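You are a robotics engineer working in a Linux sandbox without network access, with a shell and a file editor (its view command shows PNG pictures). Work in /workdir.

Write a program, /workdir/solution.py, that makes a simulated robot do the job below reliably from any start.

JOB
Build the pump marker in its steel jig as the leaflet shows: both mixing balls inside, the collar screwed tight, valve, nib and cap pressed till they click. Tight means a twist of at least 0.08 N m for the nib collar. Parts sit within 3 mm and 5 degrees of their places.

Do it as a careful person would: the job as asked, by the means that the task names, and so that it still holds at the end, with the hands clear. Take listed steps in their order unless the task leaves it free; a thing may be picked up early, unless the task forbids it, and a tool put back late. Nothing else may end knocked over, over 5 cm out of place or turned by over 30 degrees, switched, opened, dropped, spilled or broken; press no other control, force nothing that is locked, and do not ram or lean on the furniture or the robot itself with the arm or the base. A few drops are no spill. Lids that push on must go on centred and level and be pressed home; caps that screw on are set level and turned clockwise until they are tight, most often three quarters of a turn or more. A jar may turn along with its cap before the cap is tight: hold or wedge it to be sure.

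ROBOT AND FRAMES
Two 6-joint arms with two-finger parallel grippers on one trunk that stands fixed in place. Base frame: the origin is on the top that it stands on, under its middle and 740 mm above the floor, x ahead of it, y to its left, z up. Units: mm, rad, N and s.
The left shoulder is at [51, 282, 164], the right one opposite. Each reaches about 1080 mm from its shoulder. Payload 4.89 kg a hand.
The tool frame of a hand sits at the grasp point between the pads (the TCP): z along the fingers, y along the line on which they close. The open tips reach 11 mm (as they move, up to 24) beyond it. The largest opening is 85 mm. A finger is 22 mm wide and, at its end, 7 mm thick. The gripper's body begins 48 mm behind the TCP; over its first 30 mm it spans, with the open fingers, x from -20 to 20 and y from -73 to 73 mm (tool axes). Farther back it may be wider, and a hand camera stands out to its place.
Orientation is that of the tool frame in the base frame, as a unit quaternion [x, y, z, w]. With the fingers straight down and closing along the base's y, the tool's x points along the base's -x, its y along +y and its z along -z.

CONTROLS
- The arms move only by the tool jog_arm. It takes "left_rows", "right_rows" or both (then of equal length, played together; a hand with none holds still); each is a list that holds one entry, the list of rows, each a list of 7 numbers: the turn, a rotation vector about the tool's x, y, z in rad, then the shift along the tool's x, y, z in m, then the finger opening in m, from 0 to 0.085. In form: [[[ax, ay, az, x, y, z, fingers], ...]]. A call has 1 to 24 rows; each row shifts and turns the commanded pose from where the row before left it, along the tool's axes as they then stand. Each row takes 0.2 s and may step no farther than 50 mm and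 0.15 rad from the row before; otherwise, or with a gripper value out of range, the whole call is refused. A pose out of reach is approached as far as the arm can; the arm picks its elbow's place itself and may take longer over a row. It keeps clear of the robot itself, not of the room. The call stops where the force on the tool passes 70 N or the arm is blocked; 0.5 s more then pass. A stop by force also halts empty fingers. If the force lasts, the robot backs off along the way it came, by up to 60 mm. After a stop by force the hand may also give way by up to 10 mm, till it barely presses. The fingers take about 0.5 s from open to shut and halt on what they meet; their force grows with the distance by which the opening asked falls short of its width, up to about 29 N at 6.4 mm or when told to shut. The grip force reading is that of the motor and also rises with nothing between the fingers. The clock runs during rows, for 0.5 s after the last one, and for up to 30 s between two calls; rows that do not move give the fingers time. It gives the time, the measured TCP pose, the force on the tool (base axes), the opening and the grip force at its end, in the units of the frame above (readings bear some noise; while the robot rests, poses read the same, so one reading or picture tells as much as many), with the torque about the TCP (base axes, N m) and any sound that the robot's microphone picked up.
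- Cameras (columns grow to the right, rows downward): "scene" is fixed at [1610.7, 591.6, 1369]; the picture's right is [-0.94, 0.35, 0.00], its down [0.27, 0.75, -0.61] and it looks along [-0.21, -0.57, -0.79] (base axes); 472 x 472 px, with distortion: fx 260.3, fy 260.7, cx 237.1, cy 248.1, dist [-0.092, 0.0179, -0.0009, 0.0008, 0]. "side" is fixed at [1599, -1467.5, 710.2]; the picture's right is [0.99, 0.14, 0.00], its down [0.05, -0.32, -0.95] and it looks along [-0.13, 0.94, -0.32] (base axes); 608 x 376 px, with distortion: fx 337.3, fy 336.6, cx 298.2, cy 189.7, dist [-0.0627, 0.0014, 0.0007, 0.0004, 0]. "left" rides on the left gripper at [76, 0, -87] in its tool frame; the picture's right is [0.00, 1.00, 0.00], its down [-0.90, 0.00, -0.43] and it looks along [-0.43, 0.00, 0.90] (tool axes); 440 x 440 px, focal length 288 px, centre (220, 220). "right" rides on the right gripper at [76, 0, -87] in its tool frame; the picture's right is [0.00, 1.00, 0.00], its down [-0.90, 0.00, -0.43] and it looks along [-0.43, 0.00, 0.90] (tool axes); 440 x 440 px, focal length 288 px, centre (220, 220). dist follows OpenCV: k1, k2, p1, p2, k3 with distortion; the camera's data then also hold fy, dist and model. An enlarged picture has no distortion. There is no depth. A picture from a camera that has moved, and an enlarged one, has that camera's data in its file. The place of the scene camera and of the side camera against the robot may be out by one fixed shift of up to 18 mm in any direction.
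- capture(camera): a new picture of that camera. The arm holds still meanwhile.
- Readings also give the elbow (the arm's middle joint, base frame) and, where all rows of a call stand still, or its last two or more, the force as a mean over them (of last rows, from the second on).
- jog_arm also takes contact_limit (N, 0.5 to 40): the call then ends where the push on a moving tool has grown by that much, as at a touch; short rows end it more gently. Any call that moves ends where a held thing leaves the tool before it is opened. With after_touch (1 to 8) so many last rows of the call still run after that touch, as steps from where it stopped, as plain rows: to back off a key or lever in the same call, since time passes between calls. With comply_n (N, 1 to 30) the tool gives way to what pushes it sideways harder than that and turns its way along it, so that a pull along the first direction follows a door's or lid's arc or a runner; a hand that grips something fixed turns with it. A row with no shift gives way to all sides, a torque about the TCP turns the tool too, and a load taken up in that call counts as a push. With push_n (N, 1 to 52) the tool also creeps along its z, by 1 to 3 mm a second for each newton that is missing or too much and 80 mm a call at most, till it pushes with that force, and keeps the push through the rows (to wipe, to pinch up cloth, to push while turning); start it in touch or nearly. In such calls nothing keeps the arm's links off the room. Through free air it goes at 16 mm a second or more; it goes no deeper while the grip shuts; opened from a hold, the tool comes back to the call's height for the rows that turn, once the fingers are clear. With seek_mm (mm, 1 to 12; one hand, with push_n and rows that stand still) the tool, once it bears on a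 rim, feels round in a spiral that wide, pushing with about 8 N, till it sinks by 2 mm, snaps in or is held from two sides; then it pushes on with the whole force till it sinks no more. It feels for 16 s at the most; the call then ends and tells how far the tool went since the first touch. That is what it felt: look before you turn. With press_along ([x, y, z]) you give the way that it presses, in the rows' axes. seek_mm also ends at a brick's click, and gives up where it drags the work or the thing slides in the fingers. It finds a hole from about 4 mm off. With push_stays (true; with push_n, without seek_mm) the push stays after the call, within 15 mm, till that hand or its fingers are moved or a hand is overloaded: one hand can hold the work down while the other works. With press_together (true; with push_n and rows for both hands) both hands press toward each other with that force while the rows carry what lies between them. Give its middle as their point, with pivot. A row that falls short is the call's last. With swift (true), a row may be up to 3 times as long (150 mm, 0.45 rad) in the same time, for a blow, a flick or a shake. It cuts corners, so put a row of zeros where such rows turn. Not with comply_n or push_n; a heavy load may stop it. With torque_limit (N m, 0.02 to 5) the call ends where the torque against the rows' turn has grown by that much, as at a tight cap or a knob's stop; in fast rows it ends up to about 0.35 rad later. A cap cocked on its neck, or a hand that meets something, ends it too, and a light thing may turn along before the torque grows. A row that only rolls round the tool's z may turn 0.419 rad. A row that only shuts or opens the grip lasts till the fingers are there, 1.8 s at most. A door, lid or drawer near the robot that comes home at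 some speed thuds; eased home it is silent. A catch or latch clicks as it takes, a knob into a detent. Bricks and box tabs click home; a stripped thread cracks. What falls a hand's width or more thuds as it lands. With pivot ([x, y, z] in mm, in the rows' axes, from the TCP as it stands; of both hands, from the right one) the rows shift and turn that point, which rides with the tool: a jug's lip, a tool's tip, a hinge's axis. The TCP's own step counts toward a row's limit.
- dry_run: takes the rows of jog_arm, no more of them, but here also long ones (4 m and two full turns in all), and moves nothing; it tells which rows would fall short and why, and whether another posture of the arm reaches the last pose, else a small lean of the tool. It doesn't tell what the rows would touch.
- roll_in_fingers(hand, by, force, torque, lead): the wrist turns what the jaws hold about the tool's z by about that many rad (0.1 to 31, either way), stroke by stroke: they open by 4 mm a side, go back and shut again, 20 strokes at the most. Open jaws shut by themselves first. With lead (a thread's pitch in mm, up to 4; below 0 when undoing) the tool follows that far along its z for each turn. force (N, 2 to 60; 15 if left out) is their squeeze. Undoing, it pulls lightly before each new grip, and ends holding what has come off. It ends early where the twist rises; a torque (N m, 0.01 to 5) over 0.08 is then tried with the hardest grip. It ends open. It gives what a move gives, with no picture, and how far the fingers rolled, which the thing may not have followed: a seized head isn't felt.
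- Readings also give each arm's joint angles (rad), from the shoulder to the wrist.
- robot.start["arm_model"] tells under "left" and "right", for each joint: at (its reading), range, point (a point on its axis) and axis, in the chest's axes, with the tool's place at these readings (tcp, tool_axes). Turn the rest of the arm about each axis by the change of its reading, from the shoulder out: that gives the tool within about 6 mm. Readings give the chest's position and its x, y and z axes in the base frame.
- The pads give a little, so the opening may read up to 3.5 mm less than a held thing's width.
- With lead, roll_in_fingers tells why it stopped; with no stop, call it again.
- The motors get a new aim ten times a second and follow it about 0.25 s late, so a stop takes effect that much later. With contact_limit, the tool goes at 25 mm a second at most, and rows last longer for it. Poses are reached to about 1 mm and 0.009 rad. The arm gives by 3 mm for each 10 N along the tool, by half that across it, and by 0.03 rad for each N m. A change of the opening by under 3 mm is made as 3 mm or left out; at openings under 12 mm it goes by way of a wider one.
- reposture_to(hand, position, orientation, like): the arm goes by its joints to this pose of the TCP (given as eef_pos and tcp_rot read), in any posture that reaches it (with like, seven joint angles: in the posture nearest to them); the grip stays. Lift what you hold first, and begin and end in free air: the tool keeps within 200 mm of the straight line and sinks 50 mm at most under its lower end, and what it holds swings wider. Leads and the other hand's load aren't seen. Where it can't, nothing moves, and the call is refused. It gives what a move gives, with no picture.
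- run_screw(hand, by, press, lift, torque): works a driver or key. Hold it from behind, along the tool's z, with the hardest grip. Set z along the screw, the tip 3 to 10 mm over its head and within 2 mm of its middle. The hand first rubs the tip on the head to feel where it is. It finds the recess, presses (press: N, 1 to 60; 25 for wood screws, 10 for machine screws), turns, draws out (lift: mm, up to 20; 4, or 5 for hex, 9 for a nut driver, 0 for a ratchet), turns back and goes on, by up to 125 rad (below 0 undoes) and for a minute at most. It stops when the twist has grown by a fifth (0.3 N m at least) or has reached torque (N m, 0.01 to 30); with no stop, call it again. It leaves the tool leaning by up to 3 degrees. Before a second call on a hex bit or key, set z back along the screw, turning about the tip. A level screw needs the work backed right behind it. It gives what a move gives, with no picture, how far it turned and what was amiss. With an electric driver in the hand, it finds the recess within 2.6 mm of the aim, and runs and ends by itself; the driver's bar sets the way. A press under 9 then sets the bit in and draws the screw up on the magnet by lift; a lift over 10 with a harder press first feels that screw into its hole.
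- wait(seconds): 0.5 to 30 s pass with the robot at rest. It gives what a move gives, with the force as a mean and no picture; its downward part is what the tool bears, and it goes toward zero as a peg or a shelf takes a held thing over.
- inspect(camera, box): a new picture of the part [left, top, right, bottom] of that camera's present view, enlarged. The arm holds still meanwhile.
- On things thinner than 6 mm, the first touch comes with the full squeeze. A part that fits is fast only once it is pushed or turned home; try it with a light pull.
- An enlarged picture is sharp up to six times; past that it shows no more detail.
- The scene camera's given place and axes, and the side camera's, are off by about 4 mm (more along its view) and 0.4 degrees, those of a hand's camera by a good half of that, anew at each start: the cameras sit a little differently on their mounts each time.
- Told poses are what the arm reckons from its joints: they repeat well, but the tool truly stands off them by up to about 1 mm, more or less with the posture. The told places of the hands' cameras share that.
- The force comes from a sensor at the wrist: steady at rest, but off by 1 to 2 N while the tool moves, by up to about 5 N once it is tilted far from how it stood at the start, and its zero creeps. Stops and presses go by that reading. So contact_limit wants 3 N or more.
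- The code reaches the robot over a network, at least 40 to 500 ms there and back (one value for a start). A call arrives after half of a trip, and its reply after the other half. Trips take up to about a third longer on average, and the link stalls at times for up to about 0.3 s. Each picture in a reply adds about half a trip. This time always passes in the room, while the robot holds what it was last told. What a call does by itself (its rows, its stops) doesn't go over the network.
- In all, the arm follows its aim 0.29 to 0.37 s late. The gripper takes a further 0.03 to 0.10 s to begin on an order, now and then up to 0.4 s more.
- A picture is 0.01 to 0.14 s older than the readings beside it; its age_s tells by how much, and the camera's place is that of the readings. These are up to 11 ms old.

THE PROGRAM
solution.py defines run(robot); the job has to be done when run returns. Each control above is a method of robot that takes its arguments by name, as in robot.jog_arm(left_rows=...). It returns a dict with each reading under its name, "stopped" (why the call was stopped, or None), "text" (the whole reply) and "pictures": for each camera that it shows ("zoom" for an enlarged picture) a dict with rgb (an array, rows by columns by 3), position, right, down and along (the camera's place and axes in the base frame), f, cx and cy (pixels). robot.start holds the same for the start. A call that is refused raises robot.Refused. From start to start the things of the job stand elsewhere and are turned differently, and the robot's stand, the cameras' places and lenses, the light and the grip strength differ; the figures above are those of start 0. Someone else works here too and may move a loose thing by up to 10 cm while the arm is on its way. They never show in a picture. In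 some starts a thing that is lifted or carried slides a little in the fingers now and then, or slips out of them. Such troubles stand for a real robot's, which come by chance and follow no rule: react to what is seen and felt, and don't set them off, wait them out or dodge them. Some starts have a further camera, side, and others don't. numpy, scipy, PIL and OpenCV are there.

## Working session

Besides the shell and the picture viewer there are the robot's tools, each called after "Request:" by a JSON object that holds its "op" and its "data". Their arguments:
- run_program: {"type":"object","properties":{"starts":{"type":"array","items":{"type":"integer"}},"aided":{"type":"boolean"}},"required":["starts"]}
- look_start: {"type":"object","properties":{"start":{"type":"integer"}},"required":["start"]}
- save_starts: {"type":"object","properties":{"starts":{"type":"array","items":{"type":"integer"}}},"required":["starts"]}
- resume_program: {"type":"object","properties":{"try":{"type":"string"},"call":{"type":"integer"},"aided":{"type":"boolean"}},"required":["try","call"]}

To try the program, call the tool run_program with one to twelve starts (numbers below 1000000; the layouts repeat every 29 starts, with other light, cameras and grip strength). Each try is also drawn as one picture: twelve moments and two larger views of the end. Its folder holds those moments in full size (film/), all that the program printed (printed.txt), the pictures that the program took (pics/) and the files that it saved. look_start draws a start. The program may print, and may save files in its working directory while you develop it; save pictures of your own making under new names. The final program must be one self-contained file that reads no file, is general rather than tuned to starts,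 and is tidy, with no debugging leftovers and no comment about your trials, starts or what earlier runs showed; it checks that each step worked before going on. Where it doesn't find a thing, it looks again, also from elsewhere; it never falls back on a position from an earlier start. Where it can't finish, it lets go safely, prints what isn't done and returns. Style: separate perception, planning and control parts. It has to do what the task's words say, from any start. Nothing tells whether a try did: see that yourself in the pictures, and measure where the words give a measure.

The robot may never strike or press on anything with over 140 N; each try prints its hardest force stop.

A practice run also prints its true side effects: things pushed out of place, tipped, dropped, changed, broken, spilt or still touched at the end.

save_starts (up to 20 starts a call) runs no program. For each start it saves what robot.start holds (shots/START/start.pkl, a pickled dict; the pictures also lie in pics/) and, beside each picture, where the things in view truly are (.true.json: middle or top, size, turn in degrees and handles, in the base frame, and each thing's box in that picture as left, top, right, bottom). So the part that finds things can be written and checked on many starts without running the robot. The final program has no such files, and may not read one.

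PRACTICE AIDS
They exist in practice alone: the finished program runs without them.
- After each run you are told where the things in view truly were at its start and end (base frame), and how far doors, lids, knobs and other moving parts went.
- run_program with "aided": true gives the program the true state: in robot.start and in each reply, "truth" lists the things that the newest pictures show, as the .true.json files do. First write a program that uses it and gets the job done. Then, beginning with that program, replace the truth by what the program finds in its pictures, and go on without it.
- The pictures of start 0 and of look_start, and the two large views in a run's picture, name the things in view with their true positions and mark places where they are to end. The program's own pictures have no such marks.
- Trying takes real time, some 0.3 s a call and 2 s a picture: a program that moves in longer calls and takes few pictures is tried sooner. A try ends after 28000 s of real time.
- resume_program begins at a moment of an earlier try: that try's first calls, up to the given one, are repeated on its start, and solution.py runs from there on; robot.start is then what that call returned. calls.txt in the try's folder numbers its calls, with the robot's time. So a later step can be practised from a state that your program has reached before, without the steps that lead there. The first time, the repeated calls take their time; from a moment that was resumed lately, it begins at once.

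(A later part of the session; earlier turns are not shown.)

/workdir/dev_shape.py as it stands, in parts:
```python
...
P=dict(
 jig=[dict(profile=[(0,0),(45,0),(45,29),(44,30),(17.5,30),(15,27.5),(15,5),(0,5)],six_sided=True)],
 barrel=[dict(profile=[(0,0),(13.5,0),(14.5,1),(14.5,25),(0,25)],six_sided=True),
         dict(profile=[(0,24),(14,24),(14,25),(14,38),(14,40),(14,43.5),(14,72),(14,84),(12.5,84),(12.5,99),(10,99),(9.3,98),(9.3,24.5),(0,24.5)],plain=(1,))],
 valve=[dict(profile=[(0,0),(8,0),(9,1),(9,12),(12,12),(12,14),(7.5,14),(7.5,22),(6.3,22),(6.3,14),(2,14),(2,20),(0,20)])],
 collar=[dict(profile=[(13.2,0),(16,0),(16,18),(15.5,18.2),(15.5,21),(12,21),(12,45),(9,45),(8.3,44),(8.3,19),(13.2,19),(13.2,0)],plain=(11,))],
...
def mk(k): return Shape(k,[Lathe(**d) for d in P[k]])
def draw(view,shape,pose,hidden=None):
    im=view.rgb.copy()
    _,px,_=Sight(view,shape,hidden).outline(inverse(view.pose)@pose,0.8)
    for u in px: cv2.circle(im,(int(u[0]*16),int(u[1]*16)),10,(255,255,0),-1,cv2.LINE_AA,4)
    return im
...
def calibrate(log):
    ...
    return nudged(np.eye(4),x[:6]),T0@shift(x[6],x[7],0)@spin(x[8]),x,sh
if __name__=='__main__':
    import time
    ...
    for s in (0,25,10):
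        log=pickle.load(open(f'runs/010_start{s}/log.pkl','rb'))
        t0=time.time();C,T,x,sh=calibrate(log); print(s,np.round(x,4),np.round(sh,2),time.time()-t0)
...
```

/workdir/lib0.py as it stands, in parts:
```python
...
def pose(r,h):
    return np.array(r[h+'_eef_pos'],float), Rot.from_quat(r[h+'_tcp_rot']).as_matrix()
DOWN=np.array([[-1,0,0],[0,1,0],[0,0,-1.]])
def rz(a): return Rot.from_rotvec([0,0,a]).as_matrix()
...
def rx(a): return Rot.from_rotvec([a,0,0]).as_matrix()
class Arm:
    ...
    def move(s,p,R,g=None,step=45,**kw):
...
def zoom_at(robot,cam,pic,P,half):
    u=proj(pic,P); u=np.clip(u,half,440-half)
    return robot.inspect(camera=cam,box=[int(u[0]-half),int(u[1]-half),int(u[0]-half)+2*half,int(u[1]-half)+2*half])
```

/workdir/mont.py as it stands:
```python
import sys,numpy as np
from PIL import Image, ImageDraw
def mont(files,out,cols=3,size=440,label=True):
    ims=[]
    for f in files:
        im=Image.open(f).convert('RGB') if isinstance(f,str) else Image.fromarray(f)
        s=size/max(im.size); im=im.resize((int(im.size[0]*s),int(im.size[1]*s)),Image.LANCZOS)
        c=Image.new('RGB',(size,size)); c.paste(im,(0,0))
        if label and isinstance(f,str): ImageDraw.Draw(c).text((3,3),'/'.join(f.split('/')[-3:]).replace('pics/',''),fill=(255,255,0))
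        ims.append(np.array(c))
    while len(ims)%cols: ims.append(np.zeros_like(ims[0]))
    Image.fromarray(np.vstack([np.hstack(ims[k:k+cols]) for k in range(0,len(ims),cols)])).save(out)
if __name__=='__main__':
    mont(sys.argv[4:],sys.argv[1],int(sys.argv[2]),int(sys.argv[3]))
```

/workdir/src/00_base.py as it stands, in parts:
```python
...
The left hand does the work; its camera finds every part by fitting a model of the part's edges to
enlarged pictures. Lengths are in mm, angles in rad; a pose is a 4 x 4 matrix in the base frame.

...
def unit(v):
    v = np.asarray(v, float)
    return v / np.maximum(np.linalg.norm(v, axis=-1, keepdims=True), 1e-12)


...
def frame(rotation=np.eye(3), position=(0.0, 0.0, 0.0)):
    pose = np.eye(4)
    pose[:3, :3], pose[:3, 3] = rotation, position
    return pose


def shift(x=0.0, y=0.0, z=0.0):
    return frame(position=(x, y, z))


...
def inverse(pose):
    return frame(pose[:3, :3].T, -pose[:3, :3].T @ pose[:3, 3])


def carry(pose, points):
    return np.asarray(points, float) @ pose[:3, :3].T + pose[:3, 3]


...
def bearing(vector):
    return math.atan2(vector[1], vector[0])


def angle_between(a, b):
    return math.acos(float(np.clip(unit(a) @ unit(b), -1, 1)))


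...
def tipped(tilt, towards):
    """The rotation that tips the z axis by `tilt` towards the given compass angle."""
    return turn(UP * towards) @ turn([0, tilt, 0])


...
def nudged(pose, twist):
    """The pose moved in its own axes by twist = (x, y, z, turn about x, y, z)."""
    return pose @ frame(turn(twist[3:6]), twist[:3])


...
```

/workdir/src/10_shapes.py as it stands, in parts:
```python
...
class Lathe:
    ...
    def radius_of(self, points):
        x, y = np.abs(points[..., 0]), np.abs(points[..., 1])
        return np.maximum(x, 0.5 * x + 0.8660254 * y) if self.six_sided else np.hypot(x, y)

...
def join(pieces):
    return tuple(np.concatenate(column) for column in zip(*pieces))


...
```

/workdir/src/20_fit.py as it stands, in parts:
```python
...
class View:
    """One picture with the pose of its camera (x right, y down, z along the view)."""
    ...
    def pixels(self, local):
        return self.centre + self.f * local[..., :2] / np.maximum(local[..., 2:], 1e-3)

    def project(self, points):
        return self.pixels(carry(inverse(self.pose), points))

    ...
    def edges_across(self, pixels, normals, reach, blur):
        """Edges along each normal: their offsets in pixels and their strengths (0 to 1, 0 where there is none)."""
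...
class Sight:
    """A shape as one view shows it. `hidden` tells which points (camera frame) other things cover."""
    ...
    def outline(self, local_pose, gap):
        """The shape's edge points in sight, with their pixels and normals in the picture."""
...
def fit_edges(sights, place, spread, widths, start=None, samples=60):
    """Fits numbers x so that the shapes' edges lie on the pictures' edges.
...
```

View /workdir/v/a.png

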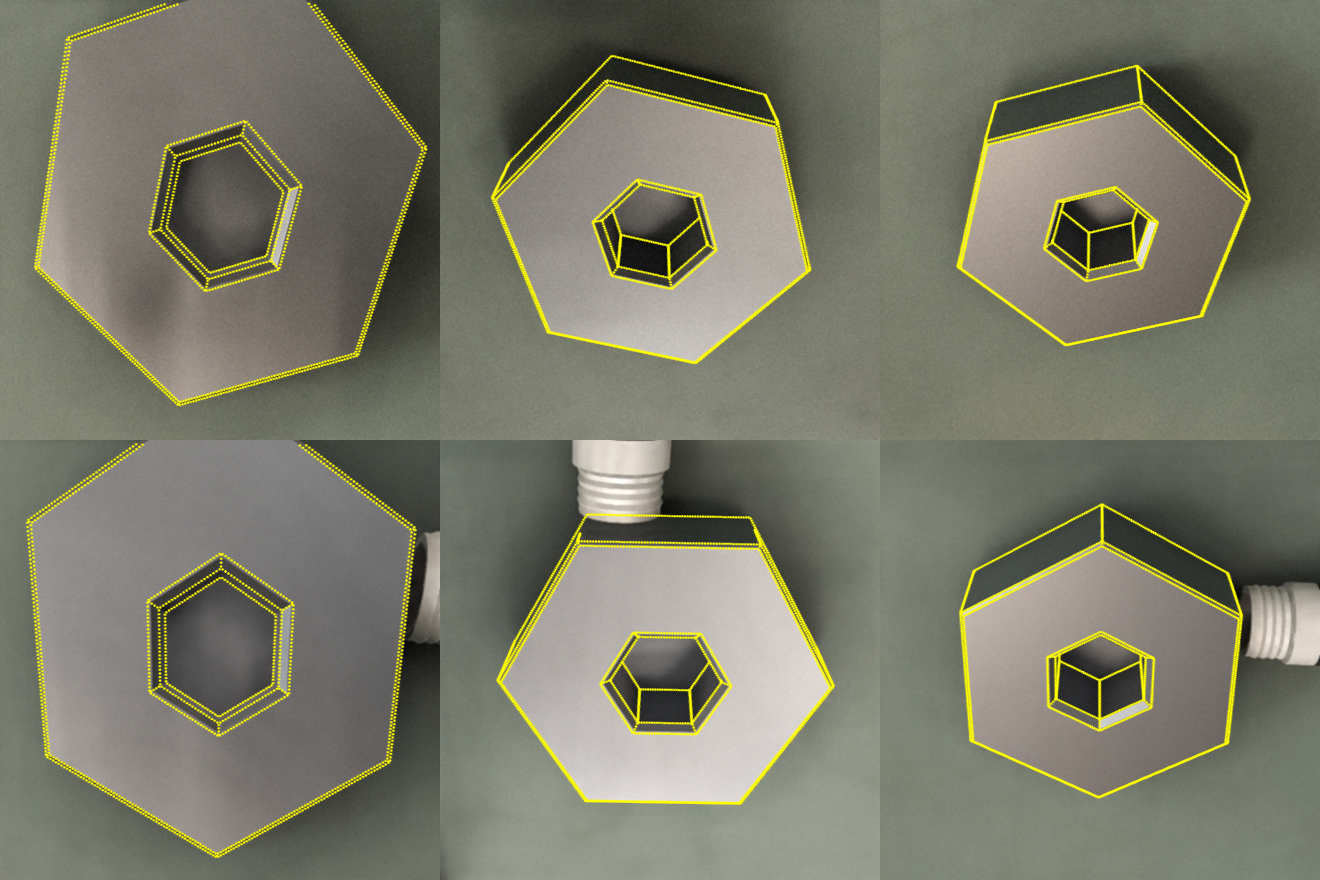

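```bash
cd /workdir && cat > dev_shape2.py <<'E'
from dev_shape import *
np.set_printoptions(suppress=True,linewidth=200)
logs={s:pickle.load(open(f'runs/010_start{s}/log.pkl','rb')) for s in (0,25,10)}
def search(views,S,t):
    best=None
    sights=[Sight(v,S) for v in views]
    tilt=math.radians(t['tilt'])
    for az in (np.arange(12)*math.pi/6 if t['tilt']>5 else [math.radians(t['yaw'])]):
        T0=frame(tipped(tilt,az),t['centre'])
        x,sh=fit_edges(sights,lambda x:[inverse(v.pose)@nudged(T0,x) for v in views],[2,2,2,.2,.2,.1],[2,1.5,1,.6,.4],samples=40)
        if best is None or np.mean(sh)>best[0]: best=(np.mean(sh),nudged(T0,x))
    return best[1]
def joint(k,groups,widths,free_cam=False):
    # groups: list of [views,T]
    for width in widths:
        S=mk(k); nv=[len(d['profile']) for d in P[k]]; off=np.r_[0,np.cumsum(nv)]; NP=2*off[-1]
        N=NP+12*len(groups); blocks=[]; shares=[]
        for gi,(views,T) in enumerate(groups):
            for v in views:
                L=inverse(v.pose)@T; pts,px,nr=Sight(v,S).outline(L,0.7)
                sc=v.f/L[2,3]; sg=max(.8,width*sc)
                o,st=v.edges_across(px,nr,3*sg,1.0)
                J=np.zeros((len(pts),N))
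                d=lambda q,LL=L:((v.pixels(carry(LL,q))-px)*nr).sum(1)
                for j in range(6):
                    e=np.zeros(6);e[j]=1e-4; J[:,NP+12*gi+j]=d(pts,nudged(L,e))/1e-4
                    if free_cam: J[:,NP+12*gi+6+j]=d(pts,inverse(nudged(v.pose,e))@T)/1e-4
                bd=np.full(len(pts),1e9); 
                q=pts+S.foot
                for li,la in enumerate(S.lathes):
                    r=la.radius_of(q); rz_=np.c_[r,q[:,2]]
                    Jr=d(pts+np.c_[pts[:,:2]/r[:,None],0*r]*1e-3)/1e-3; Jz=d(pts+UP*1e-3)/1e-3
                    for a in range(len(la.profile)-1):
                        A,B=la.profile[a],la.profile[a+1]
                        tt=np.clip((rz_-A)@(B-A)/max(1e-9,(B-A)@(B-A)),0,1); dist=np.linalg.norm(A+tt[:,None]*(B-A)-rz_,axis=1)
                        m=dist<bd-1e-6; bd[m]=dist[m]; J[m,:NP]=0
                        for b,w in ((a,1-tt),(a+1,tt)):
                            J[m,2*(off[li]+b)]=(Jr*w)[m]; J[m,2*(off[li]+b)+1]=(Jz*w)[m]
                blocks.append((o/sg,st,J/sg))
        spread=np.r_[np.full(NP,.3),np.tile([1,1,1,.05,.05,.05,1,1,1,.003,.003,.003],len(groups))]
        step=np.zeros(N)
        for _ in range(6):
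            H=np.diag(1/spread**2); g=-step/spread**2; shares=[]; sup=np.zeros(N); tot=np.zeros(N)
            for o,st,J in blocks:
                ms=o-(J@step)[:,None]; vo=st*np.exp(-.5*ms**2); t=vo.sum(1); w=1/(t+.15)
                H+=J.T@(J*(t*w)[:,None]); g+=J.T@((vo*ms).sum(1)*w); shares.append(vo.max(1).mean())
                sup+=(np.abs(J)>0).T@vo.max(1); tot+=(np.abs(J)>0).sum(0)
            step+=np.linalg.solve(H,g)
        for li,dd in enumerate(P[k]):
            pr=np.array(dd['profile'],float)+step[2*off[li]:2*off[li+1]].reshape(-1,2)
            pr[np.array(dd['profile'])[:,0]==0,0]=0
            dd['profile']=pr
        z0=min(dd['profile'][dd['profile'][:,0]>0,1].min() for dd in P[k])
        for dd in P[k]:
            pr=dd['profile']; pr[:,1]-=z0
            if pr[0,0]==0: pr[0,1]=pr[1,1]
            if pr[-1,0]==0: pr[-1,1]=pr[-2,1]
            else: pr[-1]=pr[0]
        S2=mk(k)
        for gi,g_ in enumerate(groups):
            g_[1]=nudged(g_[1],step[NP+12*gi:NP+12*gi+6])@shift(z=z0+S2.foot[2]-S.foot[2])
            if free_cam:
                for v in g_[0]: v.pose=nudged(v.pose,step[NP+12*gi+6:NP+12*gi+12])
    print(k,np.round(shares,2))
    for li,dd in enumerate(P[k]): print('  ',' '.join(f'({r:.2f},{z:.2f}|{sup[2*(off[li]+i)]/max(1,tot[2*(off[li]+i)]):.1f})' for i,(r,z) in enumerate(dd['profile'])))
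    for v,T in groups: print('   pose',T[:3,3].round(2),'tilt',round(math.degrees(angle_between(T[:3,2],UP)),2),'az',round(math.degrees(bearing(T[:3,2])),1))
if __name__=='__main__':
    C={}
    G=[]
    for s,log in logs.items():
        c,T,x,sh=calibrate(log); G.append([[View(p,c) for t,p,_ in log if 'jig' in t['name']],T])
    joint('jig',G,[.5,.4,.3,.3,.2,.2,.2],True)
    for s,log in logs.items():
        C[s],T,x,sh=calibrate(log); print(x.round(4),np.round(sh,2))
    ims=[]
    for k in ('barrel','valve','collar','nib','cap'):
        G=[]
        for s,log in logs.items():
            it=[(t,View(p,C[s])) for t,p,_ in log if k in t['name'].split()[-1]]
            if it: G.append([[v for _,v in it],search([v for _,v in it],mk(k),it[0][0])]); print('   true',it[0][0]['centre'],it[0][0]['tilt'],it[0][0]['yaw'])
        joint(k,G,[.8,.6,.5,.4,.3,.3,.2,.2,.15,.15])
        ims+=[draw(G[0][0][2],mk(k),G[0][1]),draw(G[-1][0][1],mk(k),G[-1][1])]
    mont(ims,'v/a.png',4,440)
E
time python3 dev_shape2.py
```

```text
jig [0.62 0.63 0.51 0.42 0.78 0.76 0.75 0.56 0.59 0.59 0.69 0.68 0.43 0.72 0.65 0.57 0.71 0.76]
   (0.00,0.00|0.0) (45.06,0.00|0.6) (44.63,25.31|0.7) (44.06,27.90|0.7) (16.84,27.95|0.7) (14.85,25.76|0.5) (14.88,3.75|0.5) (0.00,3.75|0.0)
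   pose [ 482.08 -120.54   18.58] tilt 0.16 az 45.6
   pose [ 484.02 -115.97    0.9 ] tilt 0.28 az 78.7
   pose [507.15 -54.41  -2.21] tilt 0.15 az 69.9
[ 0.6151  0.3544 -1.8764 -0.0021 -0.0016 -0.0002 -0.9783 -0.3052  0.0077] [0.62 0.65 0.51 0.43 0.79 0.77]
[-0.5735 -0.3485  4.7094 -0.001  -0.0023 -0.0018  0.4466  0.8315  0.0008] [0.76 0.51 0.6  0.62 0.7  0.65]
[-1.7906 -2.0494  2.4334  0.0014  0.0024  0.0016  0.5089 -0.3766 -0.003 ] [0.41 0.7  0.66 0.57 0.73 0.8 ]
   true [493.0, 222.0, 58.0] 0 8.0
   true [473.0, -16.0, 14.0] 90 -3.0
   true [618.0, 152.0, 14.0] 90 84.0
barrel [0.5  0.66 0.63 0.58 0.54 0.59 0.59 0.49 0.7  0.67 0.67 0.66]
   (0.00,0.00|0.0) (13.30,0.00|0.6) (14.53,1.04|0.6) (14.46,25.93|0.7) (0.00,25.93|0.0)
   (0.00,24.37|0.0) (13.84,24.37|0.9) (14.10,25.79|0.8) (14.21,40.08|0.7) (14.24,40.08|0.7) (14.25,42.31|0.5) (14.20,70.68|0.5) (14.00,84.97|0.6) (12.36,85.26|0.5) (12.07,98.92|0.6) (10.13,99.00|0.6) (10.13,99.00|0.6) (10.38,24.90|0.7) (0.00,24.90|0.0)
   pose [492.46 222.26  56.75] tilt 0.1 az -27.3
   pose [472.66 -16.53  12.95] tilt 90.13 az -93.1
   pose [618.47 152.7   12.99] tilt 90.43 az -6.5
   true [465.0, 108.0, 19.0] 0 4.0
   true [594.0, 86.0, 19.0] 0 -161.0
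   true [402.0, 289.0, 11.0] 0 -88.0
valve [0.64 0.67 0.48 0.55 0.45 0.66 0.39 0.52 0.72 0.65 0.67 0.64]
   (0.00,1.10|0.0) (8.00,1.10|0.3) (8.52,0.00|0.3) (8.32,13.15|0.3) (12.23,14.22|0.7) (12.23,14.22|0.7) (7.38,13.92|0.5) (7.53,22.76|0.6) (6.08,22.72|0.6) (6.22,17.14|0.5) (1.82,16.82|0.4) (2.06,21.23|0.6) (0.00,21.23|0.0)
   pose [463.98 107.98  18.44] tilt 0.12 az 148.9
   pose [594.18  85.14  18.24] tilt 0.44 az 154.2
   pose [402.05 289.34   9.98] tilt 0.22 az 144.4
   true [388.0, 111.0, 23.0] 100 -36.0
   true [531.0, 73.0, 23.0] 100 -153.0
   true [387.0, 162.0, 15.0] 99 -179.0
collar [0.4  0.47 0.46 0.52 0.58 0.59 0.49 0.5  0.55 0.53 0.31 0.53]
   (13.74,0.00|0.6) (15.70,0.45|0.5) (15.94,16.53|0.5) (15.98,16.51|0.5) (15.82,18.67|0.5) (11.25,19.49|0.5) (11.33,44.81|0.5) (11.30,44.83|0.4) (11.30,44.83|0.4) (8.25,18.37|0.0) (13.19,18.59|0.4) (13.74,0.00|0.0)
   pose [386.85 111.32  22.38] tilt 99.99 az 6.0
   pose [531.04  72.11  22.23] tilt 99.84 az -80.5
   pose [387.15 162.68  13.46] tilt 99.57 az 88.5
   true [513.0, 145.0, 16.0] 90 20.0
   true [547.0, 157.0, 16.0] 90 -27.0
   true [545.0, 260.0, 16.0] 90 8.0
nib [0.65 0.36 0.46 0.58 0.38 0.4  0.44 0.5  0.41 0.5  0.54 0.56]
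   (0.00,0.00|0.4) (7.83,0.00|0.5) (7.90,0.00|0.5) (8.08,28.69|0.6) (5.16,30.91|0.3) (0.00,30.91|0.0)
   pose [511.57 145.98  14.64] tilt 92.34 az 109.5
   pose [547.53 155.61  14.46] tilt 87.28 az 63.7
   pose [544.74 260.51  14.46] tilt 92.37 az -81.4
   true [400.0, 14.0, 16.0] 90 -35.0
   true [513.0, 228.0, 23.0] 91 -45.0
   true [372.0, 253.0, 16.0] 90 117.0
cap [0.73 0.59 0.52 0.52 0.34 0.47 0.45 0.53 0.72 0.54 0.6  0.55]
   (14.94,0.00|0.5) (15.50,0.12|0.6) (15.56,47.35|0.6) (0.00,47.74|0.0) (0.00,45.74|0.0) (12.30,45.74|0.0) (11.04,0.95|0.6) (14.94,0.00|0.0)
   pose [398.7   13.97  14.21] tilt 88.82 az 55.1
   pose [512.99 227.57  21.66] tilt 90.04 az 41.5
   pose [372.06 253.24  14.07] tilt 89.05 az 27.3
real	0m14.002s
user	0m18.699s
sys	0m0.277s
```

View /workdir/v/a.png

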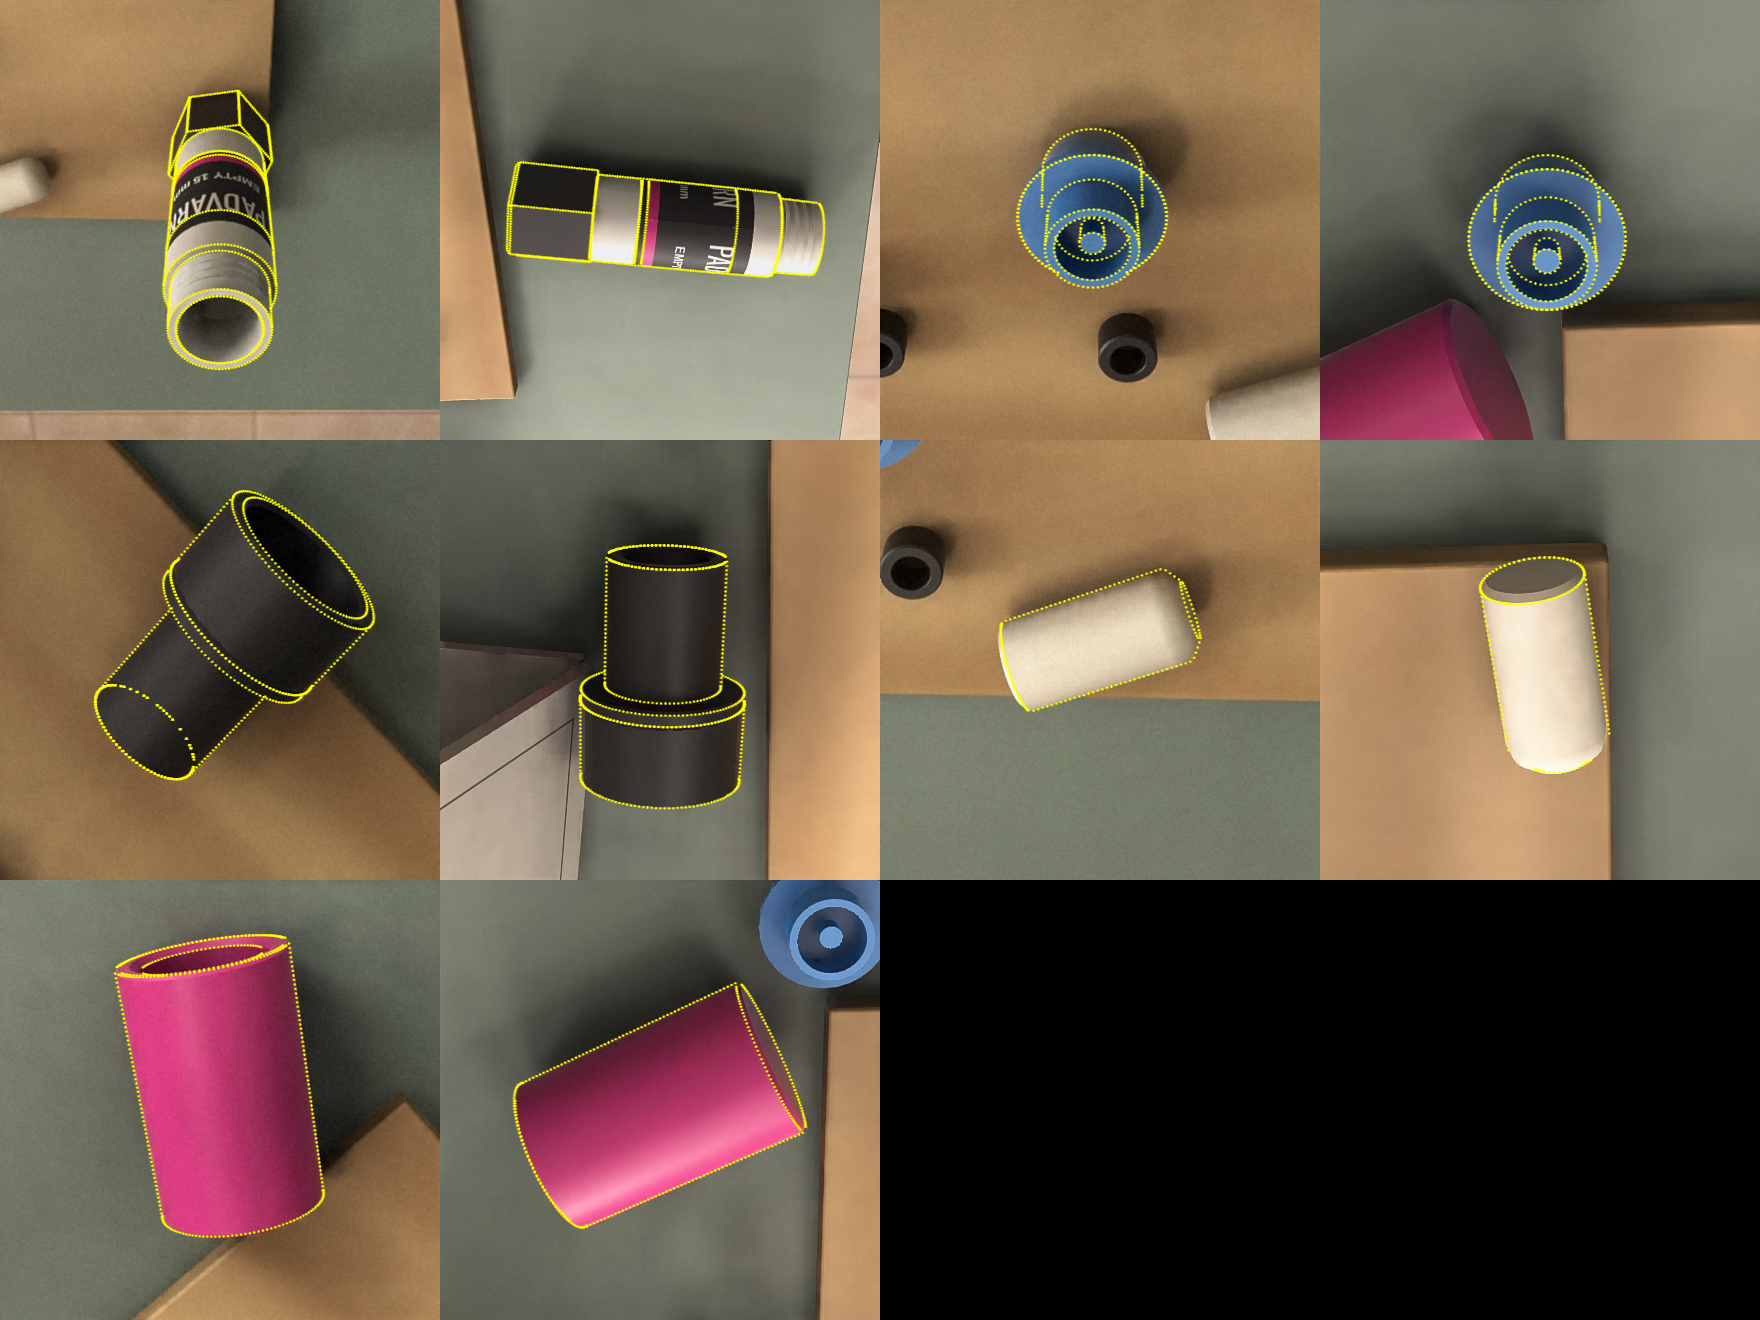

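```bash
cd /workdir && cat > dev_shape3.py <<'E'
from dev_shape2 import *
P['jig'][0]['profile']=[(0,0),(45,0),(45,29),(44,30),(16.85,30),(14.85,28),(14.85,6),(0,6)]
P['barrel'][0]['profile']=[(0,0),(13.3,0),(14.5,1.2),(14.5,26),(0,26)]
P['barrel'][1]['profile']=[(0,25),(14,25),(14,26),(14,40),(14,42.3),(14,76),(14,85),(12.3,85),(12.1,99),(10.1,99),(10.1,25.5),(0,25.5)]
P['collar'][0]['profile']=[(13.7,0),(15.9,0),(15.9,17),(15.5,20),(11.3,20),(11.3,45),(8.3,45),(8.3,19),(13.2,19),(13.7,0)];P['collar'][0]['plain']=(7,8,9)
C={}
for s,log in logs.items():
    C[s],T,x,sh=calibrate(log); print(x.round(4),np.round(sh,2))
def merid(v,S,T,k):
    e=inverse(T)@v.pose; e=e[:3,3]; side=unit(np.cross(UP,e))
    zs=np.arange(-2,S.length+2,1/k); rs=np.arange(-S.radius-2,S.radius+2,1/k)
    pts=rs[:,None,None]*side+zs[None,:,None]*UP-S.foot
    px=v.project(carry(T,pts)).astype(np.float32)
    im=cv2.remap(v.rgb,px[...,0],px[...,1],cv2.INTER_CUBIC)
    im=(255*(im/255.)**.7).astype(np.uint8)
    for z in range(0,int(S.length)+2):
        for r in range(-int(S.radius)-1,int(S.radius)+2):
            c=(int(round((z+2)*k)),int(round((r+S.radius+2)*k)))
            cv2.circle(im,c,2 if (z%5==0 and r%5==0) else 0,(255,0,0) if z%5 or r%5 else (255,255,0),-1)
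    return im
out=[]
for k,s,vi,kk in (('barrel',25,0,17),('collar',25,0,17),('nib',25,0,17),('cap',25,0,17)):
    it=[(t,View(p,C[s])) for t,p,_ in logs[s] if k in t['name'].split()[-1]]
    vs=[v for _,v in it]; S=mk(k); T=search(vs,S,it[0][0])
    x,sh=fit_edges([Sight(v,S) for v in vs],lambda x:[inverse(v.pose)@nudged(T,x) for v in vs],[2,2,2,.2,.2,.1],[.4,.3,.2,.15,.15],samples=100); T=nudged(T,x)
    print(k,T[:3,3].round(2),math.degrees(angle_between(T[:3,2],UP)),np.round(sh,2))
    out.append(merid(vs[vi],S,T,kk))
im=np.zeros((1900,1760,3),np.uint8); 
def put(a,y,x): im[y:y+a.shape[0],x:x+a.shape[1]]=a
put(out[0],0,0);put(out[1],640,0);put(out[3],640,860);put(out[2],1330,0)
# valve from the first close-ups
lg=pickle.load(open('runs/006_start4/log.pkl','rb')); vs=[View(z['pictures']['zoom']) for n,z in lg if 'valve' in n]
S=mk('valve');T=search(vs[:1],S,dict(tilt=118,centre=[598,141,12],yaw=0))
x,sh=fit_edges([Sight(vs[0],S)],lambda x:[inverse(vs[0].pose)@nudged(T,x)],[2,2,2,.2,.2,.1],[.4,.3,.2,.15,.15],samples=100); T=nudged(T,x);print(T[:3,3],math.degrees(angle_between(T[:3,2],UP)),sh)
put(merid(vs[0],S,T,17),1330,650); put(draw(vs[0],S,T),1330,1200)
cv2.imwrite('v/a.png',im[:1820,:,::-1])
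E
python3 dev_shape3.py
```

```text
[ 0.5287  0.242  -2.8523 -0.0045 -0.0014  0.0005 -0.9823 -0.3133  0.0073] [0.6  0.6  0.54 0.42 0.68 0.67]
[-1.0121  0.0461  3.7088 -0.0015 -0.0007 -0.0005  0.4134  0.847   0.0004] [0.61 0.52 0.51 0.59 0.49 0.5 ]
[-1.9284 -1.6274  1.4317  0.0011  0.0031  0.0021  0.4972 -0.3795 -0.0035] [0.33 0.63 0.66 0.55 0.57 0.69]
barrel [472.68 -16.46  14.26] 90.14726784027238 [0.53 0.57 0.58 0.51]
collar [531.11  71.99  23.05] 98.89696180255724 [0.55 0.28 0.46 0.31]
nib [547.55 155.86  16.02] 89.74545229323004 [0.39 0.51 0.6  0.61]
cap [512.95 227.63  22.91] 90.15738613446746 [0.38 0.39 0.3  0.41]
[596.86331683 141.06538456  15.71028166] 117.99481852114802 [0.6077800640429574]
```

View /workdir/v/a.png

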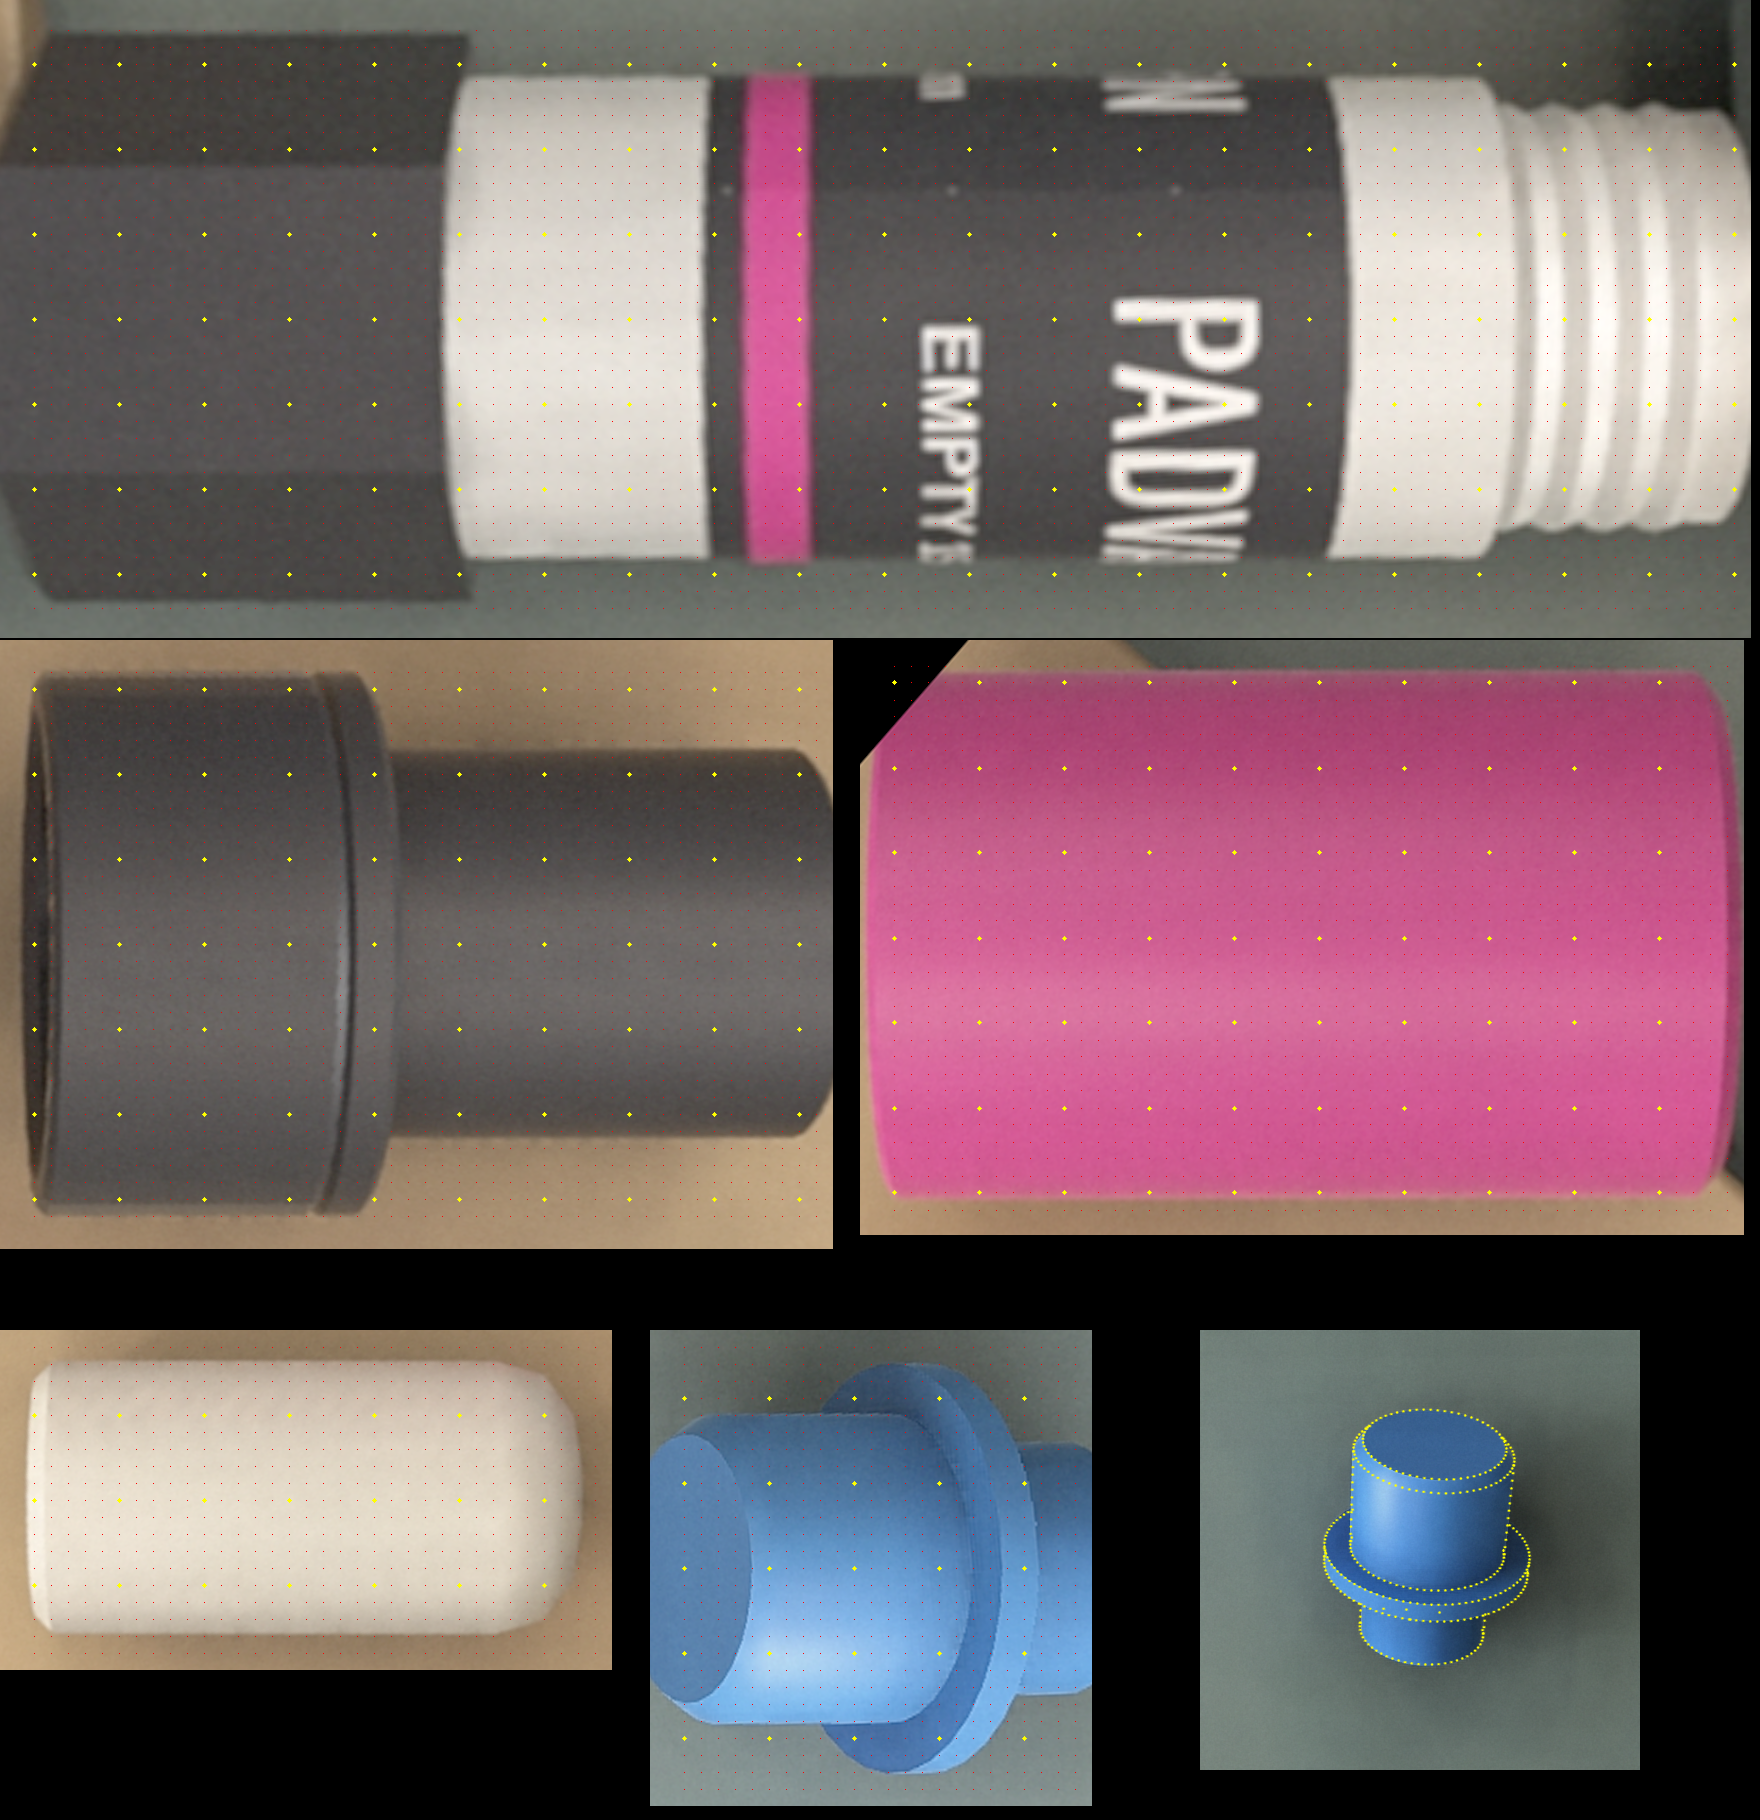

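```bash
cd /workdir
sed -i "s/^        print('move err'.*$//" lib0.py
cat > solution.py <<'E'
exec(open('/workdir/lib0.py').read())
def run(robot):
    A=Arm(robot,'left')
    R=Arm(robot,'right')
    A.move([520,180,230],DOWN)
    R.move([520,-230,290],rx(1.0)@rz(1.5708)@DOWN)
    log=[]
    for yaw,g in ((0,.03),(1.5708,.085),(1.5708,.03),(1.5708,0.0)):
        A.move([520,180,230],rz(yaw)@DOWN,g)
        rd=robot.wait(seconds=1)
        pic=robot.capture(camera='right')['pictures']['right']
        z=zoom_at(robot,'right',pic,[520,180,290],70)
        log.append((pose(rd,'left'),z['pictures']['zoom'],pic))
    pickle.dump(log,open('log.pkl','wb'))
E
```

```text
(no output)
```

Request:
{"op": "run_program", "data": {"starts": [0]}}

```text
start 0: the program ran to its end; ended at 21 s after 18 calls; force stops 0; side effects: none; picture: runs/011_start0/film.png
truly, at the start (base frame, mm): steel marker jig middle [483.0, -121.0, 15.0], turned -45.0 degrees; marker barrel middle [493.0, 222.0, 58.0], turned 8.0 degrees; mixing ball middle [407.0, 201.0, 14.0], turned -125.0 degrees; mixing ball middle [487.0, 60.0, 14.0], turned -26.0 degrees; pump valve middle [465.0, 108.0, 19.0], turned 4.0 degrees; nib collar middle [388.0, 111.0, 23.0], turned -36.0 degrees; felt nib middle [513.0, 145.0, 16.0], turned 20.0 degrees; pump marker cap middle [400.0, 14.0, 16.0], turned -35.0 degrees; marker parts board middle [456.0, 140.0, 8.0], turned 89.0 degrees
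truly, at the end (base frame, mm): steel marker jig middle [483.0, -121.0, 15.0], turned -45.0 degrees; marker barrel middle [493.0, 222.0, 58.0], turned 8.0 degrees; mixing ball middle [407.0, 201.0, 14.0], turned -125.0 degrees; mixing ball middle [487.0, 60.0, 14.0], turned -26.0 degrees; pump valve middle [465.0, 108.0, 19.0], turned 4.0 degrees; nib collar middle [388.0, 111.0, 23.0], turned -36.0 degrees; felt nib middle [513.0, 145.0, 16.0], turned 20.0 degrees; pump marker cap middle [400.0, 14.0, 16.0], turned -35.0 degrees; marker parts board middle [456.0, 140.0, 8.0], turned 89.0 degrees; pump marker leaflet middle [200.0, -62.0, 133.0], turned 97.0 degrees
```

```bash
cd /workdir; cat > t.py <<'E'
from dev_shape import *
import glob
log=pickle.load(open(sorted(glob.glob('runs/*_start0/log.pkl'))[-1],'rb'))
out=[]
for i,((q,R),z,pic) in enumerate(log):
    v=View(z); T=frame(R,q); k=3
    a=np.arange(-90,120 if i==0 else 90,1/k); zs=np.arange(-160,40,1/k)
    pts=a[None,:,None]*np.eye(3)[0 if i==0 else 1]+zs[:,None,None]*UP
    px=v.project(carry(T,pts)).astype(np.float32)
    im=cv2.remap(v.rgb,px[...,0],px[...,1],cv2.INTER_CUBIC); im=(255*(im/255.)**.6).astype(np.uint8)
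    for zz in range(-160,40,10):
        for r in range(-90,120,10): cv2.circle(im,((r+90)*k,(zz+160)*k),2 if zz%50==0 and r%50==0 else 1,(255,255,0) if zz%50==0 and r%50==0 else (255,0,0),-1)
    out.append(im)
print(inverse(T)@v.pose[:,3])
cv2.imwrite('v/a.png',np.hstack(out[:3])[...,::-1])
E
python3 t.py
```

```text
[ 5.23641172e+02 -2.21175632e-01 -4.29400017e+01  1.00000000e+00]
```

View /workdir/v/a.png

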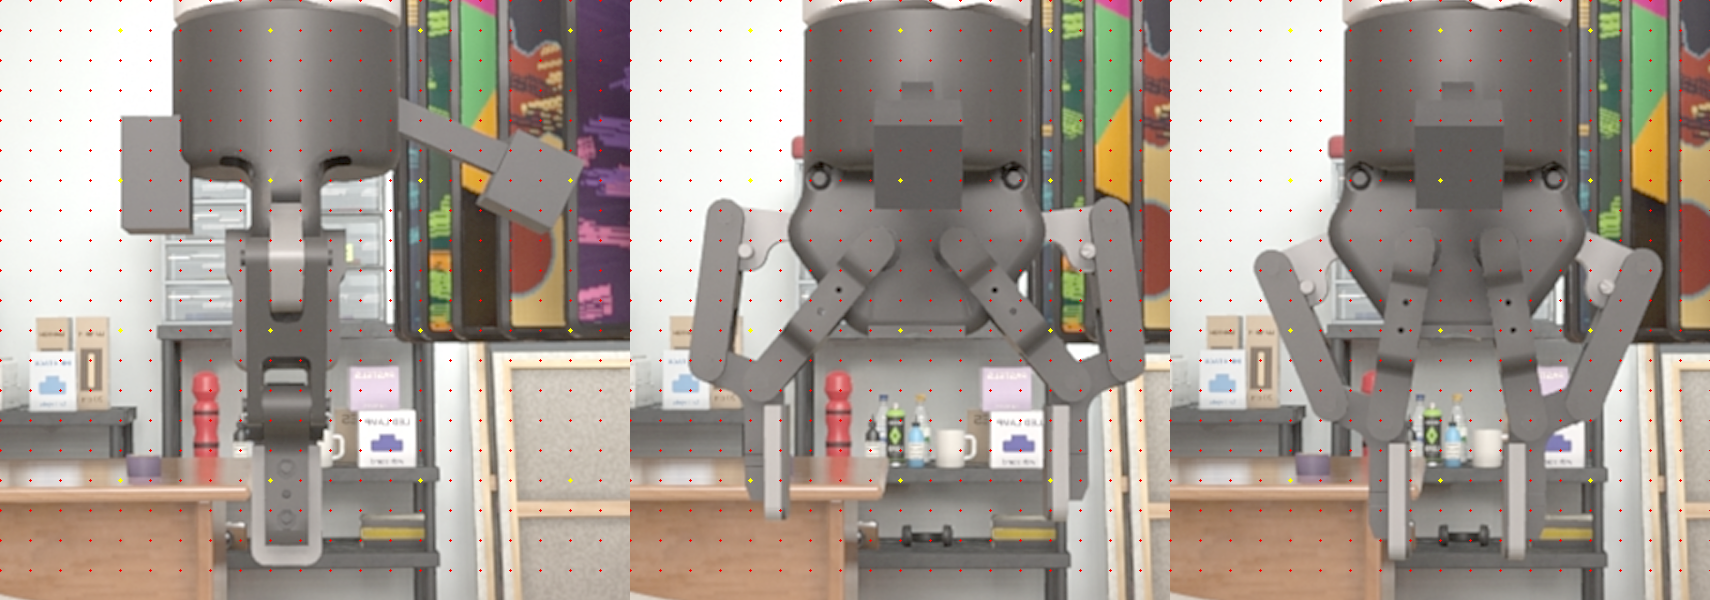

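```bash
cd /workdir
cat > solution.py <<'E'
exec(open('/workdir/lib0.py').read())
def run(robot):
    A=Arm(robot,'left')
    R=Arm(robot,'right')
    R.move([600,-330,330],rx(1.0)@rz(1.5708)@DOWN)
    r=robot.capture(camera='right')
    log=[r]
    A.move([480,150,400],DOWN)
    r=robot.inspect(camera='right',box=[40,0,340,300]); log.append(r)
    A.move([650,100,380],rx(-1.0)@rz(-1.5708)@DOWN)
    r=robot.capture(camera='left'); log.append(r)
    pickle.dump(log,open('log.pkl','wb'))
E
```

```text
(no output)
```

Request:
{"op": "run_program", "data": {"starts": [16], "aided": true}}

```text
start 16: the program ran to its end; ended at 9 s after 6 calls; force stops 0; side effects: none; picture: runs/012_start16/film.png
truly, at the start (base frame, mm): steel marker jig middle [510.0, -99.0, 15.0], turned -25.0 degrees; marker barrel middle [486.0, 55.0, 58.0], turned -171.0 degrees; mixing ball middle [575.0, 155.0, 14.0], turned 43.0 degrees; mixing ball middle [536.0, 127.0, 14.0], turned -158.0 degrees; pump valve middle [616.0, 181.0, 19.0], turned -147.0 degrees; nib collar middle [621.0, 241.0, 18.0], turned 41.0 degrees; felt nib middle [570.0, 218.0, 16.0], turned -104.0 degrees; pump marker cap middle [487.0, 210.0, 23.0], turned -97.0 degrees; pump marker leaflet middle [304.0, -25.0, 133.0], turned 88.0 degrees; marker parts board middle [546.0, 122.0, 8.0], turned 88.0 degrees; first print browser page middle [287.0, 642.0, 553.0], turned to -44.0 degrees (shut -55.0, open 55.0)
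truly, at the end (base frame, mm): steel marker jig middle [510.0, -99.0, 15.0], turned -25.0 degrees; marker barrel middle [486.0, 55.0, 58.0], turned -171.0 degrees; mixing ball middle [575.0, 155.0, 14.0], turned 43.0 degrees; mixing ball middle [536.0, 127.0, 14.0], turned -158.0 degrees; pump valve middle [616.0, 181.0, 19.0], turned -147.0 degrees; nib collar middle [621.0, 241.0, 18.0], turned 41.0 degrees; felt nib middle [570.0, 218.0, 16.0], turned -104.0 degrees; pump marker cap middle [487.0, 210.0, 23.0], turned -97.0 degrees; marker parts board middle [546.0, 122.0, 8.0], turned 88.0 degrees
truly, parts that move: first print browser page turns from -55 (shut) to 55 (open) degrees: -44 at the start, -44 to -44 on the way, -44 at the end
```

```bash
cd /workdir; d=$(ls -d runs/*_start16|tail -1); python3 mont.py v/a.png 3 560 $(ls $d/pics/*.png | tail -3) $d/pics/000_scene.png $d/pics/000_side.png shots/3/pics/000_scene.png; python3 -c "
import pickle
for r in pickle.load(open('$d/log.pkl','rb'))[::2]:
    for t in r['truth']:
        if not any(k in t['name'] for k in ['marker','mixing','pump','nib']): print(t)
"
```

```text
{'name': 'first print browser page', 'centre': [287.0, 642.0, 553.0], 'handles': [[415.0, 518.0, 550.0]], 'moves': 'turns', 'axis': [0.0, 0.0, 1.0], 'pivot': [152.0, 773.0, 560.0], 'now': -44.0, 'shut_open': [-55.0, 55.0]}
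```

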